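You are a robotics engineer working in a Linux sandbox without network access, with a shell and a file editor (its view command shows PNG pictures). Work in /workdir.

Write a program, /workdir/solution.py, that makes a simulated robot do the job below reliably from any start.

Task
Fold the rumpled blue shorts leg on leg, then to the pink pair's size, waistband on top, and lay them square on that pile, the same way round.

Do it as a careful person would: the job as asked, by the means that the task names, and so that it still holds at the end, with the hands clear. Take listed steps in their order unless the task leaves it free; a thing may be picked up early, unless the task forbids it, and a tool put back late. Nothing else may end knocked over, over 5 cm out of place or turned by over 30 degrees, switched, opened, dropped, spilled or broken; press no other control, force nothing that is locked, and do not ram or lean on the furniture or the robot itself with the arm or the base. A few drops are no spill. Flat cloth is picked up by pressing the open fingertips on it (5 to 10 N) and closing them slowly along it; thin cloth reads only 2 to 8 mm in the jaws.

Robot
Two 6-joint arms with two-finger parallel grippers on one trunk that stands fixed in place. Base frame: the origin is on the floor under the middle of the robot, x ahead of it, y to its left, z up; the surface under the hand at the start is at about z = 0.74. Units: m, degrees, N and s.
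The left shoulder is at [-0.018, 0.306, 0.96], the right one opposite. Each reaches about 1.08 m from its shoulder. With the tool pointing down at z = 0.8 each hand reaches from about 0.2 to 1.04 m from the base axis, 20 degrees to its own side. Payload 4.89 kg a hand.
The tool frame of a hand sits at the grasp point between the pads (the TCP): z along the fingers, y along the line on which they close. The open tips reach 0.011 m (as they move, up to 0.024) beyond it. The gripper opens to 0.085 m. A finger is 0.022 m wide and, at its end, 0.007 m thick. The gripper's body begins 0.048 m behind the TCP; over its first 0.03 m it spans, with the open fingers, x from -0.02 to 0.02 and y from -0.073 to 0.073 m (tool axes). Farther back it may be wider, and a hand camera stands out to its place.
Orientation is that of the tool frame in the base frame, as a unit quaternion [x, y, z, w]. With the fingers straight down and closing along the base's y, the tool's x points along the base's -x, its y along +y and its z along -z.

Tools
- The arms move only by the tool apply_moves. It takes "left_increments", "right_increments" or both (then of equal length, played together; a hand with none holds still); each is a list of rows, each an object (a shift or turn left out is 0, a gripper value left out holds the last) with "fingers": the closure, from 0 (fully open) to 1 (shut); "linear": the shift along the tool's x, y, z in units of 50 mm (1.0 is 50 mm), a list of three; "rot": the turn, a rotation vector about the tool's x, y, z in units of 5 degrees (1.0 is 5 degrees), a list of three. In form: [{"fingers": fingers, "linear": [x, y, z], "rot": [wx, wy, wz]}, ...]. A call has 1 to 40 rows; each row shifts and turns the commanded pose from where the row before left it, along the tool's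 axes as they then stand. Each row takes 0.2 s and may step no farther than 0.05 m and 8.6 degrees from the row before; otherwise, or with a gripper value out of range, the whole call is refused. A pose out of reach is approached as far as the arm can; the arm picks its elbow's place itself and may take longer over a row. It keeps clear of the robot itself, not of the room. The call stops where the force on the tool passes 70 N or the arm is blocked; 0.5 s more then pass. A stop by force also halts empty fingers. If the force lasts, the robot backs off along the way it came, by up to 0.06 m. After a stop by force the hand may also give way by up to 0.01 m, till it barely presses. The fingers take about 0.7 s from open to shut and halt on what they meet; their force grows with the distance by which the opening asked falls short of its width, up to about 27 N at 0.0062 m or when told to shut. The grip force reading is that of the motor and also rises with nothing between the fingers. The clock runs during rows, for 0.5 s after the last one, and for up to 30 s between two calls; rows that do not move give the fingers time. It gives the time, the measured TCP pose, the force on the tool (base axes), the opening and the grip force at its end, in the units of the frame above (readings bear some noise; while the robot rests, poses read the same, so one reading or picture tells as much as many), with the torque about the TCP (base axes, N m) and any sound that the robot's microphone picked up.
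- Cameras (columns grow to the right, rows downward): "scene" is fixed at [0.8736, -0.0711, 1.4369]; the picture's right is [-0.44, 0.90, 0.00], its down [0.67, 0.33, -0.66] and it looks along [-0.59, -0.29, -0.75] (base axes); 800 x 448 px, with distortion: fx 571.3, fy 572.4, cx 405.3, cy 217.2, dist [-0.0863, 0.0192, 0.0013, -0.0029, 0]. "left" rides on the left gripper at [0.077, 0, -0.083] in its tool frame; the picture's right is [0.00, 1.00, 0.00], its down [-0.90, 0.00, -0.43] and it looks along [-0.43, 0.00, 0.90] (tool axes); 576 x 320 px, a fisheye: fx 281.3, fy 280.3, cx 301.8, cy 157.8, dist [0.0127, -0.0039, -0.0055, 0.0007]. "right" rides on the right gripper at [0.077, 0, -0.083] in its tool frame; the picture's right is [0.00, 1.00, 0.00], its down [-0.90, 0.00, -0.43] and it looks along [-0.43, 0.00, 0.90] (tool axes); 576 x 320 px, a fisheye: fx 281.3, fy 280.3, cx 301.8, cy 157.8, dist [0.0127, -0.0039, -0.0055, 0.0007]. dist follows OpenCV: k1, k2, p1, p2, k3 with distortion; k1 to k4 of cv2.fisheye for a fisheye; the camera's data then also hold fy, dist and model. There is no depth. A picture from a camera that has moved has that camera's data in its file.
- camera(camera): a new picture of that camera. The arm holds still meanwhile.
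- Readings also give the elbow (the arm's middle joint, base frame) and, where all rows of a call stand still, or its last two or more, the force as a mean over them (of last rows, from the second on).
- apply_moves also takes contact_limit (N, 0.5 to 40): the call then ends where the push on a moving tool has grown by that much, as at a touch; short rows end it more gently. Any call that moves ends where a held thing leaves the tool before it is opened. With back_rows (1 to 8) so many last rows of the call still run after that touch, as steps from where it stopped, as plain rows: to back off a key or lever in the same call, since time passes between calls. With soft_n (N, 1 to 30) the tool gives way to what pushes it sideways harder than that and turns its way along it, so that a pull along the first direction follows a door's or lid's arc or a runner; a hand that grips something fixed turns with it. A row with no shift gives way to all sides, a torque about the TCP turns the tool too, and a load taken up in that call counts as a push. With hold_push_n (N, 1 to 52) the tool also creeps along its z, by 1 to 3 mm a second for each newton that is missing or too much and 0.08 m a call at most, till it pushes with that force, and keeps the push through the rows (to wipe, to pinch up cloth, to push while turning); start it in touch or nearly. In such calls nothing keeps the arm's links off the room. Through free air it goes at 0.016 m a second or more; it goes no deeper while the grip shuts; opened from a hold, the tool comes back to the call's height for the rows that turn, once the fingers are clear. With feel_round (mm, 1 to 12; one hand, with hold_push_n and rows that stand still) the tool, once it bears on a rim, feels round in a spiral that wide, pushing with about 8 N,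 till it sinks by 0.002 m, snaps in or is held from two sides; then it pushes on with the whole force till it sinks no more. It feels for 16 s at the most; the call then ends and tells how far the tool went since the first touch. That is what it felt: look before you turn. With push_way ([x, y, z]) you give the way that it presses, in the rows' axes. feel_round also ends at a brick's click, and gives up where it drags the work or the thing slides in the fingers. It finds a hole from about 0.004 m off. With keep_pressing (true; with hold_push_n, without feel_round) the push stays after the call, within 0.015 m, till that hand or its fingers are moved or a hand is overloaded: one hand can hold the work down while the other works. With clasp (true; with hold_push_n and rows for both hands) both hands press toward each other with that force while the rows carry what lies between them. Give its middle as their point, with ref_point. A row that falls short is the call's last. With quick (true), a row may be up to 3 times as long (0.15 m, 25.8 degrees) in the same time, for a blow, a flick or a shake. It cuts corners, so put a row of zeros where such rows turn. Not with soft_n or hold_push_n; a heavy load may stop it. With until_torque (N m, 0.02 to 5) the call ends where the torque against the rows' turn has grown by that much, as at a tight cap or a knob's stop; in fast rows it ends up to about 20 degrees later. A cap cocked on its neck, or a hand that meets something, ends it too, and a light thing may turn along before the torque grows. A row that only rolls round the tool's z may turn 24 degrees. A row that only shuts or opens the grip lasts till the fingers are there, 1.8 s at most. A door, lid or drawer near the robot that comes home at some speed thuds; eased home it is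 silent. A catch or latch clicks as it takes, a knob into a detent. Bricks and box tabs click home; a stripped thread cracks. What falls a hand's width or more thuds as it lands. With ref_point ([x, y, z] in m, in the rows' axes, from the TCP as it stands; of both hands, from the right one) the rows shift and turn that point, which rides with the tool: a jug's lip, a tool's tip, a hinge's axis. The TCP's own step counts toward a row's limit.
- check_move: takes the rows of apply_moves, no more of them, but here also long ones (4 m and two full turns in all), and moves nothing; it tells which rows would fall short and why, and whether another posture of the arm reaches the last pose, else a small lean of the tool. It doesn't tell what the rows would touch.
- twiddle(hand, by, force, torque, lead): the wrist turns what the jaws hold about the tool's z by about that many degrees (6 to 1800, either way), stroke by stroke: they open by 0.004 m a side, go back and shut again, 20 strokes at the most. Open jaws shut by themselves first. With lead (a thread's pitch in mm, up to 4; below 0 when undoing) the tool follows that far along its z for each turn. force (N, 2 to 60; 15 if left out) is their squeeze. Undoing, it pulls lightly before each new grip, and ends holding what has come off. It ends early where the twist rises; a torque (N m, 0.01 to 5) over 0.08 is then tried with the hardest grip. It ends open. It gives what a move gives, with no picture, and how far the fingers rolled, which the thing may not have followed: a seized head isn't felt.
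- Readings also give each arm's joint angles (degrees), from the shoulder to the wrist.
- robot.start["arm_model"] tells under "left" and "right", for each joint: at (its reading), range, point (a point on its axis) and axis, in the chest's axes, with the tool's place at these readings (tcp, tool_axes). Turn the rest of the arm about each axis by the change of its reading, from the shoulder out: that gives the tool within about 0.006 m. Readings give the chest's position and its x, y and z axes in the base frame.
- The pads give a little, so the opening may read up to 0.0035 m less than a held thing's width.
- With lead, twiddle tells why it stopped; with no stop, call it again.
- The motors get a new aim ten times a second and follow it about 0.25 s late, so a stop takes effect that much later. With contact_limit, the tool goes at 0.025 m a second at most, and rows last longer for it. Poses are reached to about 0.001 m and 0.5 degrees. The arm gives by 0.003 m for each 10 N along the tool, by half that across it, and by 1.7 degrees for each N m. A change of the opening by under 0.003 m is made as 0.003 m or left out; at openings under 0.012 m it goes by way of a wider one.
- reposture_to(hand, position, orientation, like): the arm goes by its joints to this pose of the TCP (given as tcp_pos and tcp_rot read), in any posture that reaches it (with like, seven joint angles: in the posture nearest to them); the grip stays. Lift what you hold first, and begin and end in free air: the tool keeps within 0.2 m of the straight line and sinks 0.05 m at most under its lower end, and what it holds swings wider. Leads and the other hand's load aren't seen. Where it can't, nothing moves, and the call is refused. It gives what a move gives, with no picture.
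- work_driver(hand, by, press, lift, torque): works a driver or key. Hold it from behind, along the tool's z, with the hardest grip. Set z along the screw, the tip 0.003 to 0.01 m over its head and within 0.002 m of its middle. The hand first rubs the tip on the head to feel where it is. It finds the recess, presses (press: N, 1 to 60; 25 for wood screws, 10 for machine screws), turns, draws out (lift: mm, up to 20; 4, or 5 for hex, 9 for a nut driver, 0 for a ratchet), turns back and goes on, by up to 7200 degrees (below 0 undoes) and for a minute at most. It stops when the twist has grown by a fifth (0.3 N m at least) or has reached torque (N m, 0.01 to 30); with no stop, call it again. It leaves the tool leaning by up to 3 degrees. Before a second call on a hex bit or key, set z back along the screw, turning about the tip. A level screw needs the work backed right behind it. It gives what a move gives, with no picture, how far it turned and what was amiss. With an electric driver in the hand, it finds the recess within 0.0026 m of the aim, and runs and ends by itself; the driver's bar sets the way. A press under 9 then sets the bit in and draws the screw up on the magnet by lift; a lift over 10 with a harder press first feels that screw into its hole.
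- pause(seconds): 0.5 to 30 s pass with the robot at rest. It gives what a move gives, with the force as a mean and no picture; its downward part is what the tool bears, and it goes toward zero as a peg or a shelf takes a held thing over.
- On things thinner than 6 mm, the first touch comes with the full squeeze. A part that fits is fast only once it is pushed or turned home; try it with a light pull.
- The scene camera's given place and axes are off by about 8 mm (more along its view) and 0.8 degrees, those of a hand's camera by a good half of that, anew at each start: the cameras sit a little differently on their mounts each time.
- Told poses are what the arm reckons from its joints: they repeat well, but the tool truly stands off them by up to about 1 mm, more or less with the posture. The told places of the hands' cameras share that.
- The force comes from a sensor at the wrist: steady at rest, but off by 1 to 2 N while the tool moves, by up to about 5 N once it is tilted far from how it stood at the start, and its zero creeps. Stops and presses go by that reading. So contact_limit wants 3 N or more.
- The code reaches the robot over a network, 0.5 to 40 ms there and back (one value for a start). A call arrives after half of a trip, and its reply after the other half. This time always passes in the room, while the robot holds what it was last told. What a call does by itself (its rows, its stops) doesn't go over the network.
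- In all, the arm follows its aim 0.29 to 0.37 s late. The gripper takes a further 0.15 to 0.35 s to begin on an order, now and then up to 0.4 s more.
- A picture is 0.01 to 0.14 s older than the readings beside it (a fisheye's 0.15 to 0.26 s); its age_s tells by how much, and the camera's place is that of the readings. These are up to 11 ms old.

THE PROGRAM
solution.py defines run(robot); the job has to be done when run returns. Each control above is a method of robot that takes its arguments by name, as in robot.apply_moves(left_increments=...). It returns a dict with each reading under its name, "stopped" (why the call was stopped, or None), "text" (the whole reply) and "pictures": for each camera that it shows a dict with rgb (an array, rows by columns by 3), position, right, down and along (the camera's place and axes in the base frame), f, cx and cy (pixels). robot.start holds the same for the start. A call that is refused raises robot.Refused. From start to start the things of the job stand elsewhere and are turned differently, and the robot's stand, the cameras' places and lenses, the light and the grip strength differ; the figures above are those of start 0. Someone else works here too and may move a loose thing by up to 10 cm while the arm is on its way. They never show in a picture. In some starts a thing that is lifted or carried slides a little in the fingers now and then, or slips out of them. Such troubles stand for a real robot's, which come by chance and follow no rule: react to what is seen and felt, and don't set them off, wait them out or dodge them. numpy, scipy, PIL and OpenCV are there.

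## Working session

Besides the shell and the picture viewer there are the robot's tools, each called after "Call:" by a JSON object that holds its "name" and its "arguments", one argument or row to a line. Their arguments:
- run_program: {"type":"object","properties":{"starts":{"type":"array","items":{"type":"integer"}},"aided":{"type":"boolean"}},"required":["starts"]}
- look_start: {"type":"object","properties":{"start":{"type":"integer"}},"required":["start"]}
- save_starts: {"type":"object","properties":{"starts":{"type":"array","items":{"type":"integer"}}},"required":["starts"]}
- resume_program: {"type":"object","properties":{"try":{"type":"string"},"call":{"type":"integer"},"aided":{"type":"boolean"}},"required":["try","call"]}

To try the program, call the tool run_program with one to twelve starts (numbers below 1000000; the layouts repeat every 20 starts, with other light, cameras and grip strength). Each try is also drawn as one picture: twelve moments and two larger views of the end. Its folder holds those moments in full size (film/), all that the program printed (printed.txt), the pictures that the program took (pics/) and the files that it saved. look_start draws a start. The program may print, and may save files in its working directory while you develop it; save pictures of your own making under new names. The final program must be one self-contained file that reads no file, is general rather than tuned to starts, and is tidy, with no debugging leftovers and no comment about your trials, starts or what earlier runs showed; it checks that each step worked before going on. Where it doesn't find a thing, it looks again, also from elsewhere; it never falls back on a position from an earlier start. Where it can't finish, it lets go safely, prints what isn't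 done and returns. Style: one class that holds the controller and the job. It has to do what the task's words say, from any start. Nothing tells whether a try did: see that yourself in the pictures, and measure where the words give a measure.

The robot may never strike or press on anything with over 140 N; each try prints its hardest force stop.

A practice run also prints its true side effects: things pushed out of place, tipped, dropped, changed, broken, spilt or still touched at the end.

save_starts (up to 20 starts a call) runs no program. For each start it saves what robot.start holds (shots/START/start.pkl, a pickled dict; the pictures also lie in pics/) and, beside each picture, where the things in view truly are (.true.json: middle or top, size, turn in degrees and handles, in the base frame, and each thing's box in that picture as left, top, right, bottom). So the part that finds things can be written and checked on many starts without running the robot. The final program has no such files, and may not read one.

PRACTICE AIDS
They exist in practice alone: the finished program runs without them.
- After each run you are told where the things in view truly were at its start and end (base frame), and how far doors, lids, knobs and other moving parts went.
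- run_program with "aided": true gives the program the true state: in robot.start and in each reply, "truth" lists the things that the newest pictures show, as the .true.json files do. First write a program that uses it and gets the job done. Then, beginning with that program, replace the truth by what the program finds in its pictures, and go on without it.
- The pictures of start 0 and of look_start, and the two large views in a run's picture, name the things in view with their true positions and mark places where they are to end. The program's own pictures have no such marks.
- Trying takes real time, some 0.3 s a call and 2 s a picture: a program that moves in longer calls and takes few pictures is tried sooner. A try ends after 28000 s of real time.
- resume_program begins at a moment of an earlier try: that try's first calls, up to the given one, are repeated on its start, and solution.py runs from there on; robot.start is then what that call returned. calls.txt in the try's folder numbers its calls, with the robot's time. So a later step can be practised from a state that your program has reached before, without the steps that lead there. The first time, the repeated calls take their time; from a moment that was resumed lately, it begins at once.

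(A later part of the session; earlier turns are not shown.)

```bash
cd /workdir && ls && ls dev && wc -l dev/main.py && cat dev/bx.sh dev/build.sh && cat dev/x4.py
```

```text
dev
pics
runs
shots
solution.py
start0
build.sh
bx.sh
cdb.py
core.py
dbg.py
e1.py
e10.py
e2.py
e3.py
e4.py
e5.py
e6.py
e7.py
e8.py
e9.py
ed.py
fake.py
fitpair.py
folds.py
geo.py
hang.py
hh.py
holds.py
j1.py
j2.py
j3.py
j4.py
kin.py
last.py
lib.py
m1.png
m2.png
m3s.py
main.py
main_029.py
main_031.py
main_034.py
main_035.py
main_037.py
mkdb.py
mont.py
o.png
off.py
pk.py
qdb.py
resume_tail.py
rows.py
sp.py
spy.py
st.py
sum.py
sw.py
t1.py
t_all.py
t_bear.py
t_dev.py
t_force.py
t_lay.py
v.py
wl.py
x1.py
x2.py
x3.py
x4.py
zoom.py
911 dev/main.py
cd /workdir; (cat dev/main.py dev/spy.py; echo "STEPS_DEV=12;SEED=${2:-0}"; cat dev/t_dev.py dev/$1.py) > solution.py
cd /workdir; (cat dev/main.py dev/spy.py; echo "STEPS_DEV=${1:-12}"; cat dev/t_dev.py) > solution.py
MOST_STEPS=12
BR=((0,.53,0),(0,.46,0),(.38,.31,0),(1,.012,0))
class Exp(Dev):
    def spread(self, widest, slack):
        if self.pile.centre[0]<.68: return super().spread(widest,slack)
        start, poses = self.hold()
        def level(x, height, span):
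            y = np.clip(0.0, self.middle[1] - 0.045, self.middle[1] + 0.03) if slack else self.middle[1] - 0.015
            return np.array([x, min(y, self.room.left - 0.165 - span / 2), height, 90, span])
        x, span = max(self.room.near + 0.17, 0.46), start[4] - 0.005
        self.carry([poses(*start + (level(x, 0.53, span) - start) * [t, t, rise, t, 1])
                    for t, rise in ((0.05, 0.2), (0.25, 0.45), (0.5, 0.7), (0.75, 0.9), (1, 1))], 0.22)
        while span < widest and self.tension() < 2.2:
            span += 0.025 if slack and self.tension() < 1.0 else 0.007
            self.carry([poses(*level(x, 0.53, span))])
        taut = span - 0.0008 * self.tension()
        span = min(taut - slack, 0.6)
        narrowing = max(span - 2 * (self.room.left - self.middle[1] - 0.125), 0)
        kind = "waist" if not slack else "wide" if taut > 0.45 else "narrow"
        end = self.room.near+(.04 if VAR=='B' or kind=='waist' else -.025)
        far = min(workable(poses(*level(end + 0.56, 0.5, span)), self.room)["left"][0], 1.03)
        path=[poses(*level(far + (end - far) * t, height, span - narrowing * t * t) + [0, aside, 0, 0, 0])
                    for t, height, aside in (BR if VAR=='C' and kind=='wide' else SWEEPS[kind])]
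        if VAR!='A' and kind=='wide':
            self.carry(path[:1],.48);self.state=self.robot.pause(seconds=.5);path=path[1:]
            cv2.imwrite(f's{SPY.n:03d}.png',self.robot.camera(camera='scene')['pictures']['scene']['rgb'][...,::-1])
        self.carry(path, 0.48)
        self.release(HANDS);note('taut %.3f'%taut)
        return taut
    def fold_legs(j,s,w):
        if j.pile.centre[0]>.68 and j.steps<7: j.open_out(s)
        else: super().fold_legs(s,w)
def run(robot):
    global JOB,VAR
    VAR='ABC'[int(round(robot.start['left_tcp_pos'][0]*1e4))%3]
    robot=Spy(robot);JOB=Exp(robot);print('var',VAR)
    try: JOB.work()
    except Exception: note(_tb.format_exc())
    note('DONE',JOB.done,'t',robot.t)
```

```bash
cd /workdir && sed -n 1,470p dev/main.py
```

```text
"""Folds the blue shorts leg on leg, then to the pink pair's size, and lays them on that pile.

A pose is [x, y, z, yaw, lean_x, lean_y]: the place of the shut fingertips, the tool's turn about
the vertical, and how far the fingers swing from straight down toward the base's x and y (degrees).
"""
from itertools import combinations, permutations, product
from types import SimpleNamespace

import cv2
import numpy as np
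from scipy import ndimage, optimize
from scipy.spatial.transform import Rotation as Rot

HANDS = ("left", "right")
SIDE = {"left": 1.0, "right": -1.0}
OTHER = {"left": "right", "right": "left"}
TABLE = 0.74        # height of the table
PILE = 0.032        # height of the pile on it
JAW = 0.085         # widest opening
TIP = 0.023         # from the TCP to the shut fingertips
STRETCHED = 0.80    # from shoulder to wrist, arm nearly straight
CAMERA = np.array([0.077, 0.0, -0.083 - TIP])                         # from the fingertips, in tool axes
GIRTH = np.array([0.07, 0.085, 0.085, 0.08, 0.08, 0.08, 0.07, 0.04])  # room around each point of an arm's skeleton
CELL = 0.002        # of the map on which pictures are merged
GRID = np.stack(np.meshgrid(np.arange(0.1, 1.3, CELL), np.arange(-1.1, 1.1, CELL), indexing="ij"), -1)
LAST_REDO = 48      # the last step at which an untidy fold is undone
MOST_STEPS = 64
MOST_SETBACKS = 8   # in a row

# How hanging shorts are laid out, by the kind of hold: (share of the way, height, offset to the left).
SWEEPS = {"narrow": ((0, 0.49, 0), (0.7, 0.155, -0.08), (1, 0.012, 0)),
          "wide": ((0, 0.53, 0), (0, 0.42, 0), (0.1, 0.35, 0), (0.3, 0.31, 0), (1, 0.012, 0)),
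          "waist": ((0, 0.53, 0), (0, 0.45, 0), (1, 0.012, 0))}


def unit(v):
    return np.asarray(v, float) / (np.linalg.norm(v) + 1e-12)


def distance(a, b):
    return np.linalg.norm(np.subtract(a, b), axis=-1)


def heading(v):
    return float(np.degrees(np.arctan2(v[1], v[0])))


def toward(angle):
    return np.array([np.cos(np.radians(angle)), np.sin(np.radians(angle))])


def left_of(v):
    return np.array([-v[1], v[0]])


def wrap(angle, period=360.0):
    return (angle + period / 2) % period - period / 2


# ---------------------------------------------------------------- the arms

def pose_at(xy, height, yaw, lean=(0.0, 0.0)):
    return np.array([xy[0], xy[1], TABLE + height, yaw, lean[0], lean[1]])


def axes(pose):
    swing = Rot.from_rotvec([pose[5], -pose[4], 0.0], degrees=True)
    return (swing * Rot.from_rotvec([0.0, 0.0, pose[3]], degrees=True)).as_matrix() * [-1, 1, -1]


def shortening(opening):
    """How far the fingertips draw back as the jaws open."""
    return TIP + 0.0332 - np.sqrt(0.0572 ** 2 - (opening / 2 - 0.006) ** 2)


def shoulder(hand):
    return np.array([0.06, 0.42 * SIDE[hand], 0.96])


def pan(hand, wrist):
    """The heading of the arm's plane when its wrist is there."""
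    d = wrist[:2] - shoulder(hand)[:2]
    return heading(d) + SIDE[hand] * np.degrees(np.arcsin(min(0.134 / np.linalg.norm(d), 1.0)))


def skeleton(hand, pose):
    """The upper arm's root, both sides of the elbow, the three wrist joints, the gripper's body and its camera."""
    R = axes(pose)
    wrist = pose[:3] - (0.242 + TIP) * R[:, 2]
    out = np.append(toward(pan(hand, wrist)), 0.0)
    across = np.append(left_of(out), 0.0)
    offset = 0.134 * SIDE[hand] * across
    knuckle = wrist - 0.1 * unit(np.cross(R[:, 2], across))
    arm = knuckle + offset - shoulder(hand)
    length = np.linalg.norm(arm)
    rise = np.arctan2(arm[2], arm @ out) + np.arccos(min((0.425 ** 2 + length ** 2 - 0.392 ** 2) / (0.85 * length), 1.0))
    elbow = shoulder(hand) + 0.425 * (np.cos(rise) * out + [0, 0, np.sin(rise)])
    return np.array([shoulder(hand) - offset, elbow - offset, elbow, knuckle + offset, knuckle, wrist,
                     pose[:3] - 0.09 * R[:, 2], pose[:3] + R @ CAMERA])


def trespass(poses, room):
    """By how much the poses overstep the arms' reach, the walls, the table and each other (m)."""
    over, beads = [], []
    for hand, pose in poses.items():
        bones = skeleton(hand, pose)
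        over += [distance(bones[3], shoulder(hand)) - STRETCHED,
                 0.3 - distance(bones[5, :2], shoulder(hand)[:2]),
                 max(np.max(bones[:, 0] + GIRTH), pose[0] + 0.04) - room.back,
                 room.side - min(np.min(bones[:, 1] - GIRTH), pose[1] - 0.03),
                 min(pose[2], TABLE + 0.1) + 0.045 - bones[7, 2]]
        chain = np.column_stack([bones, 0.88 * GIRTH])
        beads.append(np.linspace(chain[:-1], chain[1:], 6).reshape(-1, 4))
    if len(beads) == 2:
        a, b = beads[0][:, None], beads[1]
        over.append(np.max(a[..., 3] + b[:, 3] - distance(a[..., :3], b[:, :3])))
    return np.maximum(over, 0.0)


def leaned(poses, room):
    """The poses with the fingers leaned by as little as makes them workable."""
    def with_lean(extra):
        return {h: p + [0, 0, 0, 0, *e] for (h, p), e in zip(poses.items(), extra.reshape(-1, 2))}

    def cost(extra):
        return np.append(extra, 2000 * trespass(with_lean(extra), room))

    if not trespass(poses, room).any():
        return poses
    return with_lean(optimize.least_squares(cost, np.ones(2 * len(poses)), bounds=(-55, 55), ftol=1e-3, max_nfev=30).x)


def workable(poses, room):
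    """The leaned poses, drawn in toward easy reach together where leaning is not enough."""
    for _ in range(30):
        result = leaned(poses, room)
        over = trespass(result, room).max()
        if over < 0.006:
            break
        inward = unit([0.55, 0.0] - np.mean([p[:2] for p in poses.values()], 0)) * [1.0, 0.3]
        poses = {h: p + [*unit(inward) * max(over, 0.01), 0, 0, 0, 0] for h, p in poses.items()}
    return result


# ---------------------------------------------------------------- the pictures

def project(pic, points):
    """Pixels of base-frame points in a hand camera's fisheye picture, and their angle off its axis."""
    x, y, z = np.moveaxis((points - pic.position) @ pic.axes, -1, 0)
    r = np.hypot(x, y) + 1e-12
    angle = np.arctan2(r, z)
    bent = angle * np.polyval([*pic.dist[3::-1], 1.0], angle ** 2) / r
    return np.stack([pic.f * x * bent + pic.cx, pic.fy * y * bent + pic.cy], -1).astype(np.float32), angle


def past_fingers(pic, pose):
    """The pixels that the open fingers of the camera's own hand leave free."""
    mask = np.ones(pic.rgb.shape[:2], np.uint8)
    parts = (((-0.016, 0.016), (0.037, 0.057), (-0.053, -0.008)), ((-0.02, 0.022), (0.034, 0.072), (-0.073, -0.045)))
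    for side, part in product((-1, 1), parts):
        box = np.array(list(product(*part))) * [1, side, 1]
        cv2.fillConvexPoly(mask, cv2.convexHull(project(pic, pose[:3] + box @ axes(pose).T)[0].astype(np.int32)), 0)
    return mask


def top_view(pictures, height):
    """The pictures merged into a map of the level plane that high over the table."""
    plane = np.dstack([GRID, np.full(GRID.shape[:2], TABLE + height)])
    total, weights = np.zeros(plane.shape), np.zeros(plane.shape[:2])
    for pic in pictures:
        pixels, angle = project(pic, plane)
        weight = cv2.remap(pic.free, pixels, None, cv2.INTER_NEAREST) * (angle < 0.98) / distance(plane, pic.position) ** 16
        total += cv2.remap(pic.rgb, pixels, None, cv2.INTER_LINEAR, borderMode=cv2.BORDER_REPLICATE) * weight[..., None]
        weights += weight
    rgb = total / np.maximum(weights, 1e-9)[..., None]
    r, g, b = np.log(cv2.GaussianBlur(rgb, (0, 0), 0.8) + 5).transpose(2, 0, 1)
    cold, magenta = b - r, r + b - 2 * g
    return SimpleNamespace(rgb=rgb, seen=weights > 0, cold=cold, magenta=magenta, blue=cold > 0.14,
                           pink=(magenta > 0.15) & (cold > -0.62) & (cold < 0.05))


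def trued(pic, error):
    """The picture with its camera's turn, shift and focal length corrected."""
    return SimpleNamespace(**{**vars(pic), "axes": pic.axes @ Rot.from_rotvec(error[:3]).as_matrix(),
                              "position": pic.position + pic.axes @ error[3:6],
                              "f": pic.f * (1 + error[6]), "fy": pic.fy * (1 + error[6])})


def matches(first, second):
    """Where the same details lie on the maps of two pictures."""
    views = [top_view([pic], 0.01) for pic in (first, second)]
    grey = [v.rgb[..., 0] / (cv2.GaussianBlur(v.rgb[..., 0], (0, 0), 6) + 10) for v in views]
    grey = [np.clip(250 * g - 110, 0, 255).astype(np.uint8) for g in grey]
    shared = ndimage.minimum_filter(views[0].seen & views[1].seen, 41).astype(np.uint8)
    spots = cv2.goodFeaturesToTrack(grey[0], 80, 0.02, 8, mask=shared, blockSize=9)
    if spots is None:
        return np.zeros((2, 0, 3))
    moved, found, _ = cv2.calcOpticalFlowPyrLK(*grey, spots, None, winSize=(25, 25), maxLevel=1)
    return [np.insert(GRID[0, 0] + CELL * p[found == 1][:, ::-1], 2, TABLE + 0.01, 1) for p in (spots, moved)]


def camera_error(pictures):
    """The correction under which pictures taken at one place, with the hand turned, agree best."""
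    pairs = [(pair, matches(*pair)) for pair in combinations(pictures, 2)]

    def corrected(pic, points, error):
        x, y, z = ((points - pic.position) @ pic.axes).T
        pic, off = trued(pic, error), np.hypot(x, y) + 1e-9
        rays = np.column_stack([x, y, off / np.tan(np.arctan2(off, z) / (1 + error[6]))]) @ pic.axes.T
        return (pic.position + rays * (points[:, 2:] - pic.position[2]) / rays[:, 2:])[:, :2]

    def misfit(error):
        apart = np.vstack([corrected(a, here, error) - corrected(b, there, error) for (a, b), (here, there) in pairs])
        return np.append(np.arcsinh(apart / 0.0007), error / np.repeat([0.008, 0.004, 0.012], [3, 3, 1]))

    return optimize.least_squares(misfit, np.zeros(7), x_scale=0.005).x


def patch(mask, least=0.012):
    """The largest patch in a mask of the map, or None if it is smaller than `least` (m^2)."""
    labels, _ = ndimage.label(ndimage.binary_opening(mask, np.ones((3, 3))))
    sizes = np.bincount(labels.ravel(), minlength=2)[1:] * CELL ** 2
    if sizes.max() < least:
        return None
    mask = ndimage.binary_fill_holes(labels == 1 + sizes.argmax())
    contour = cv2.findContours(mask.astype(np.uint8), cv2.RETR_EXTERNAL, cv2.CHAIN_APPROX_NONE)[0][0][:, 0]
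    points = GRID[mask]
    return SimpleNamespace(mask=mask, points=points, centre=points.mean(0), area=len(points) * CELL ** 2,
                           outline=GRID[contour[:, 1], contour[:, 0]])


def creased(view, shape):
    """The points of the cloth that lie in the shadow of a crease."""
    grey = cv2.GaussianBlur(np.log(view.rgb.sum(2) + 15), (0, 0), 1.5)
    return GRID[(ndimage.grey_closing(grey, 11) - grey > 0.09) & ndimage.minimum_filter(shape.mask, 11)]


def extreme(shape, direction):
    return shape.outline[np.argmax(shape.outline @ direction)]


def inward(shape, point):
    return unit(shape.points[distance(shape.points, point) < 0.045].mean(0) - point)


def corners(shape):
    """The outline's outward corners, each with its angle."""
    angles = np.array([np.sum(distance(shape.points, p) < 0.04) for p in shape.outline[::2]]) * CELL ** 2 * 360 / (np.pi * 0.04 ** 2)
    angles += np.linspace(0, 0.01, len(angles))
    sharp = (angles == ndimage.minimum_filter1d(angles, 21, mode="wrap")) & (angles < 150)
    return list(zip(shape.outline[::2][sharp], angles[sharp]))


def notches(shape):
    """The deepest point of each bay in the outline."""
    hull = np.sort(cv2.convexHull(shape.outline.astype(np.float32), returnPoints=False).ravel())
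    for a, b in zip(hull, np.append(hull[1:], hull[0] + len(shape.outline))):
        bay = np.take(shape.outline, range(a, b + 1), 0, mode="wrap")
        depth = np.abs((bay - bay[0]) @ left_of(unit(bay[-1] - bay[0])))
        if depth.max() > 0.03:
            yield bay[depth > depth.max() - 0.004].mean(0)


def find_waistband(shape):
    """The waistband's ends and the crotch, if the shorts lie spread with these in their outline."""
    best = None
    for ((a, angle_a), (b, angle_b)), crotch in product(combinations(corners(shape), 2), notches(shape)):
        middle, across = (a + b) / 2, unit(a - b)
        down = left_of(across) * np.sign(left_of(across) @ (crotch - middle))
        bulge = distance(np.linspace(a, b, 12)[:, None], shape.outline).min(1).max()
        flaws = [(distance(a, b) - 0.345) / 0.055, ((crotch - middle) @ down - 0.278) / 0.042, (crotch - middle) @ across / 0.06,
                 (shape.centre - middle) @ across / 0.04, np.max((shape.outline - middle) @ down) / 0.51,
                 bulge / 0.035, max(angle_a, angle_b) / 145, 0.115 / shape.area]
        if np.abs(flaws).max() < 1 and (best is None or np.linalg.norm(flaws) < best.flaw):
            best = SimpleNamespace(ends=(a, b), middle=middle, down=down, crotch=crotch, bulge=bulge, flaw=np.linalg.norm(flaws))
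    return best


def lies_flat(shape, waist, leeway):
    """Whether the shorts lie smooth, with both legs side by side and pointing away from the robot."""
    down = unit(waist.crotch - waist.middle)
    probes = [waist.crotch + down * along + left_of(down) * side * out
              for side in (-1, 1) for along, out in ((0.135, 0.1), (0.125, 0.17), (0.0, 0.2))]
    flaws = [(0.22 - shape.area) / 0.012, waist.bulge / 0.015, len(shape.creases) / 650,
             np.sum(distance(shape.creases, waist.crotch - 0.1 * down) < 0.11) / 150]
    return (max(flaws) < leeway and distance(*waist.ends) > 0.335 and abs(heading(down)) < 50
            and all(distance(shape.points, p).min() < 0.004 for p in probes))


def lies_front_up(shape, waist):
    """The front is cut lower than the back: when it is on top, the waistband's seam lies farther inside the outline."""
    along, across = np.meshgrid(np.arange(-0.03, 0.13, CELL), np.arange(-0.04, 0.04, CELL))
    points = waist.middle + along[..., None] * waist.down + across[..., None] * left_of(waist.down)
    cells = tuple(np.round((points - GRID[0, 0]) / CELL).astype(int).T)
    shade = np.log(shape.view.rgb.sum(2) + 15)[cells].mean(1)[shape.mask[cells].mean(1) > 0.5]
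    depth = CELL * np.arange(len(shade))
    return depth[np.argmax((ndimage.grey_closing(shade, 15) - shade) * (np.abs(depth - 0.054) < 0.027))] > 0.045


def find_strip(shape, leeway):
    """The shorts' long axis, from the waistband to the hems, if they lie smoothly leg on leg."""
    axis = np.linalg.eigh(np.cov(shape.points.T))[1][:, 1]
    axis *= -np.sign(np.sum(((shape.points - shape.centre) @ axis) ** 3))
    waist_in, waist_out, hem_in, hem_out = (extreme(shape, a * axis + b * left_of(axis)) for a, b in ((-1, -0.9), (-1, 0.7), (1, -0.8), (1, 0.8)))
    flaws = [(distance(waist_in, waist_out) - 0.17) / 0.022, (distance(hem_in, hem_out) - 0.26) / 0.03,
             (distance(waist_in, hem_in) - 0.449) / 0.026, (distance(waist_out, hem_out) - 0.472) / 0.022,
             (shape.area - 0.114) / 0.006, np.sum((shape.creases - shape.centre) @ axis < 0) / 650, len(shape.creases) / 1300]
    return axis if np.abs(flaws).max() < leeway else None


def find_pile(shape):
    """The pink pair's middle, size and outline about the middle, the way from its fold to its waistband, and that to its open side."""
    centre, size, angle = cv2.minAreaRect(shape.outline.astype(np.float32))
    empty = centre - shape.centre
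    out = toward(angle if size[0] > size[1] else angle + 90)
    up, out = (way * np.sign(way @ empty) for way in (left_of(out), out))
    return SimpleNamespace(centre=np.array(centre), size=np.sort(size), outline=shape.outline - centre, up=up, out=out)


def on_pile(pile, points):
    """The points in the pile's own axes."""
    return (points - pile.centre) @ np.column_stack([pile.up, pile.out])


def off_pile(pile, points):
    """How far the points lie outside the pile's edges."""
    return np.max(np.abs(on_pile(pile, points)) - pile.size / 2, -1)


def untidiness(packet, pile):
    """The worst way in which the folded shorts differ from the pile under them; 1 is the most that is still neat."""
    outline = on_pile(pile, packet.outline)
    beyond = np.array([-outline.min(0), outline.max(0)]) - pile.size / 2 - [[0.003, 0.0], [0.003, 0.007]]
    apart = distance(packet.outline[:, None], pile.centre + pile.outline).min(1)
    grey = np.log(packet.view.rgb.sum(2) + 15)
    ripples = cv2.GaussianBlur(grey, (0, 0), 2.5) - cv2.GaussianBlur(grey, (0, 0), 8)
    seat = np.abs(on_pile(pile, GRID) + pile.size / 2 - 0.11).max(-1) < 0.07
    pink = patch(packet.view.pink, 0.002)
    return max(np.abs(beyond).max() / 0.015, np.abs(beyond.sum(0)).max() / 0.018, apart.mean() / 0.012, ripples[seat].std() / 0.032,
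               len(packet.creases) / 2200, off_pile(pile, pink.outline).max() / 0.018 if pink else 0.0)


def find_room(view, shorts, pink):
    """The table's near edge, the walls behind it and beside the pile, and where other things begin on its left."""
    xs, ys = GRID[:, 0, 0], GRID[0, :, 1]
    bare = view.seen & ~ndimage.maximum_filter(shorts.mask | pink.mask, 13)
    colour = np.ma.array(view.cold, mask=~bare | (np.abs(ys - shorts.centre[1]) > 0.3))
    step = np.ma.median(np.abs(sum(np.roll(colour, i, 0) - np.roll(colour, -i, 0) for i in range(1, 7)) / 5), 1).filled(1.0)
    edges = xs[(step > 0.18) & (step == ndimage.maximum_filter1d(step, 15))]
    near = np.max(edges[edges < shorts.centre[0] - 0.1], initial=xs[0])
    back = np.min(edges[edges > shorts.centre[0] + 0.1], initial=xs[-1])
    rows = (xs > near + 0.03) & (xs < back - 0.03)
    things = bare & ((np.abs(view.cold - np.ma.median(colour[rows])) > 0.42) | (view.magenta > 0.11))
    things = ndimage.binary_opening(things, np.ones((5, 5)))[rows].any(0)
    left = np.min(ys[things & (ys > shorts.points[:, 1].max())], initial=shorts.centre[1] + 0.5)
    return SimpleNamespace(near=near, back=back - 0.01, left=left - 0.01, side=pink.points[:, 1].min() - 0.025)


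# ---------------------------------------------------------------- the robot and its job

class Setback(Exception):
    """A step went wrong; the hands let go and the job goes on from what is then seen."""


class ShortsFolder:
    def __init__(self, robot):
        self.robot = robot
        self.state = robot.start
        self.errors = {h: np.zeros(7) for h in HANDS}
        self.room = SimpleNamespace(back=np.inf, side=-np.inf)
        self.middle = np.array([0.55, 0.0])  # of the free part of the table, between the pile and the other things
        self.pile = None
        self.home = None        # where the pile belongs, once it has been drawn out
        self.drawn = False
        self.done = ["sought"]  # what has been done to the shorts, step by step
        self.let_go = []        # where both hands last laid down their corners
        self.misses = 0         # pinches in a row that caught nothing
        self.steps = 0

    # Moving

    def pose(self, hand):
        R = Rot.from_quat(self.state[hand + "_tcp_rot"]).as_matrix()
        tip = self.state[hand + "_tcp_pos"] + TIP * R[:, 2]
        _, _, z, w = Rot.from_matrix(R * [-1, 1, -1]).as_quat()
        arm = pan(hand, tip - 0.265 * R[:, 2])
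        lean = unit(R[:2, 2]) * np.degrees(np.arccos(min(-R[2, 2], 1.0)))
        return np.array([*tip, arm + wrap(2 * heading((w, z)) - arm), *lean])

    def send(self, rows, **options):
        self.state = self.robot.apply_moves(**{h + "_increments": r for h, r in rows.items()}, **options)
        if self.state["stopped"]:
            raise Setback(self.state["stopped"])

    def follow(self, path, speed, opening=None):
        """Takes the hands in straight lines through a list of {hand: pose}."""
        step, turn = 0.2 * speed, 15.0 if speed > 0.22 else 7.0
        at = {h: self.pose(h) for h in path[0]}
        rows = {h: [] for h in at}
        for goal in path:
            count = int(max(max(distance(goal[h][:3], at[h][:3]) / step, distance(goal[h][3:], at[h][3:]) / turn) for h in at)) + 1
            for h in at:
                line = np.linspace(at[h], goal[h], count + 1)
                for a, b in zip(line, line[1:]):
                    A, B = axes(a), axes(b)
                    shift = b[:3] - a[:3] - TIP * (B[:, 2] - A[:, 2])
                    rows[h].append({"linear": (A.T @ shift / 0.05).tolist(),
                                    "rot": (Rot.from_matrix(A.T @ B).as_rotvec(degrees=True) / 5).tolist(),
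                                    **({} if opening is None else {"fingers": 1 - opening / JAW})})
            at = goal
        for i in range(0, max(map(len, rows.values())), 40):
            self.send({h: r[i:i + 40] for h, r in rows.items()}, quick=speed > 0.22)
        if any(distance(self.pose(h)[:3], at[h][:3]) > 0.025 for h in at):
            raise Setback("a hand fell short of its goal")

    def move(self, path, speed=0.4, opening=None):
        """Follows the path, with the fingers leaned as reach, the walls and the other arm demand."""
        at = {h: self.pose(h) for h in path[0]}
        steps, stride = [], 0.2 * speed * max(int(0.62 / speed), 1)
        for goal in path:
            count = int(max(distance(goal[h][:3], at[h][:3]) for h in at) / stride) + 1
            steps += [workable({h: at[h] + (goal[h] - at[h]) * (i + 1) / count for h in at}, self.room) for i in range(count)]
            at = goal
        self.follow(steps, speed, opening)

    def lifted(self, hands, by, onward=(0.0, 0.0)):
        return {h: self.pose(h) + [*onward, by, 0, 0, 0] for h in hands}

    # Looking

    def look(self, places, yaws, height=0.54, roll=0.0):
        """Pictures from straight above the places, {hand: xy}."""
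        goals = {}
        for h, xy in places.items():
            goals[h] = pose_at(xy, height, yaws[h], [roll, 0] - 15 * toward(yaws[h]))
            goals[h][:3] -= axes(goals[h]) @ CAMERA
        self.move([goals], opening=JAW)
        self.state = self.robot.pause(seconds=0.5)
        pictures = []
        for h in places:
            pic = SimpleNamespace(**self.robot.camera(camera=h)["pictures"][h])
            pic.axes = np.column_stack([pic.right, pic.down, pic.along])
            pic.free = past_fingers(pic, self.pose(h))
            pictures.append(trued(pic, self.errors[h]))
        return pictures

    def look_around(self, xy, yaw=90.0, roll=0.0):
        return self.look({h: np.add(xy, [0, 0.18 * SIDE[h]]) for h in HANDS}, {h: yaw * SIDE[h] for h in HANDS}, roll=roll)

    def get_bearings(self):
        """Finds the shorts and the pile, trues the hand cameras and measures the free part of the table."""
        for place in ((0.52, 0.05), (0.7, 0.05), (0.52, 0.3)):
            view = top_view(self.look_around(place, 0.0), 0.02)
            shorts, pink = patch(view.blue), patch(view.pink)
            if shorts and pink:
                break
        else:
            raise Setback("the blue shorts and the pink pair are not both in sight")
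        self.room.side = pink.points[:, 1].min() - 0.025
        looks = [self.look_around(shorts.centre, *turn) for turn in ((0, 0), (90, 18), (90, -10))]
        pictures = []
        for h, own in zip(HANDS, zip(*looks)):
            self.errors[h] = camera_error(own)
            pictures += [trued(pic, self.errors[h]) for pic in own]
        pink = self.see_pile(pink.centre)
        view = top_view(pictures, 0.0)
        self.room = find_room(view, patch(view.blue) or shorts, pink)
        self.centre_work()
        self.done.append("found")
```

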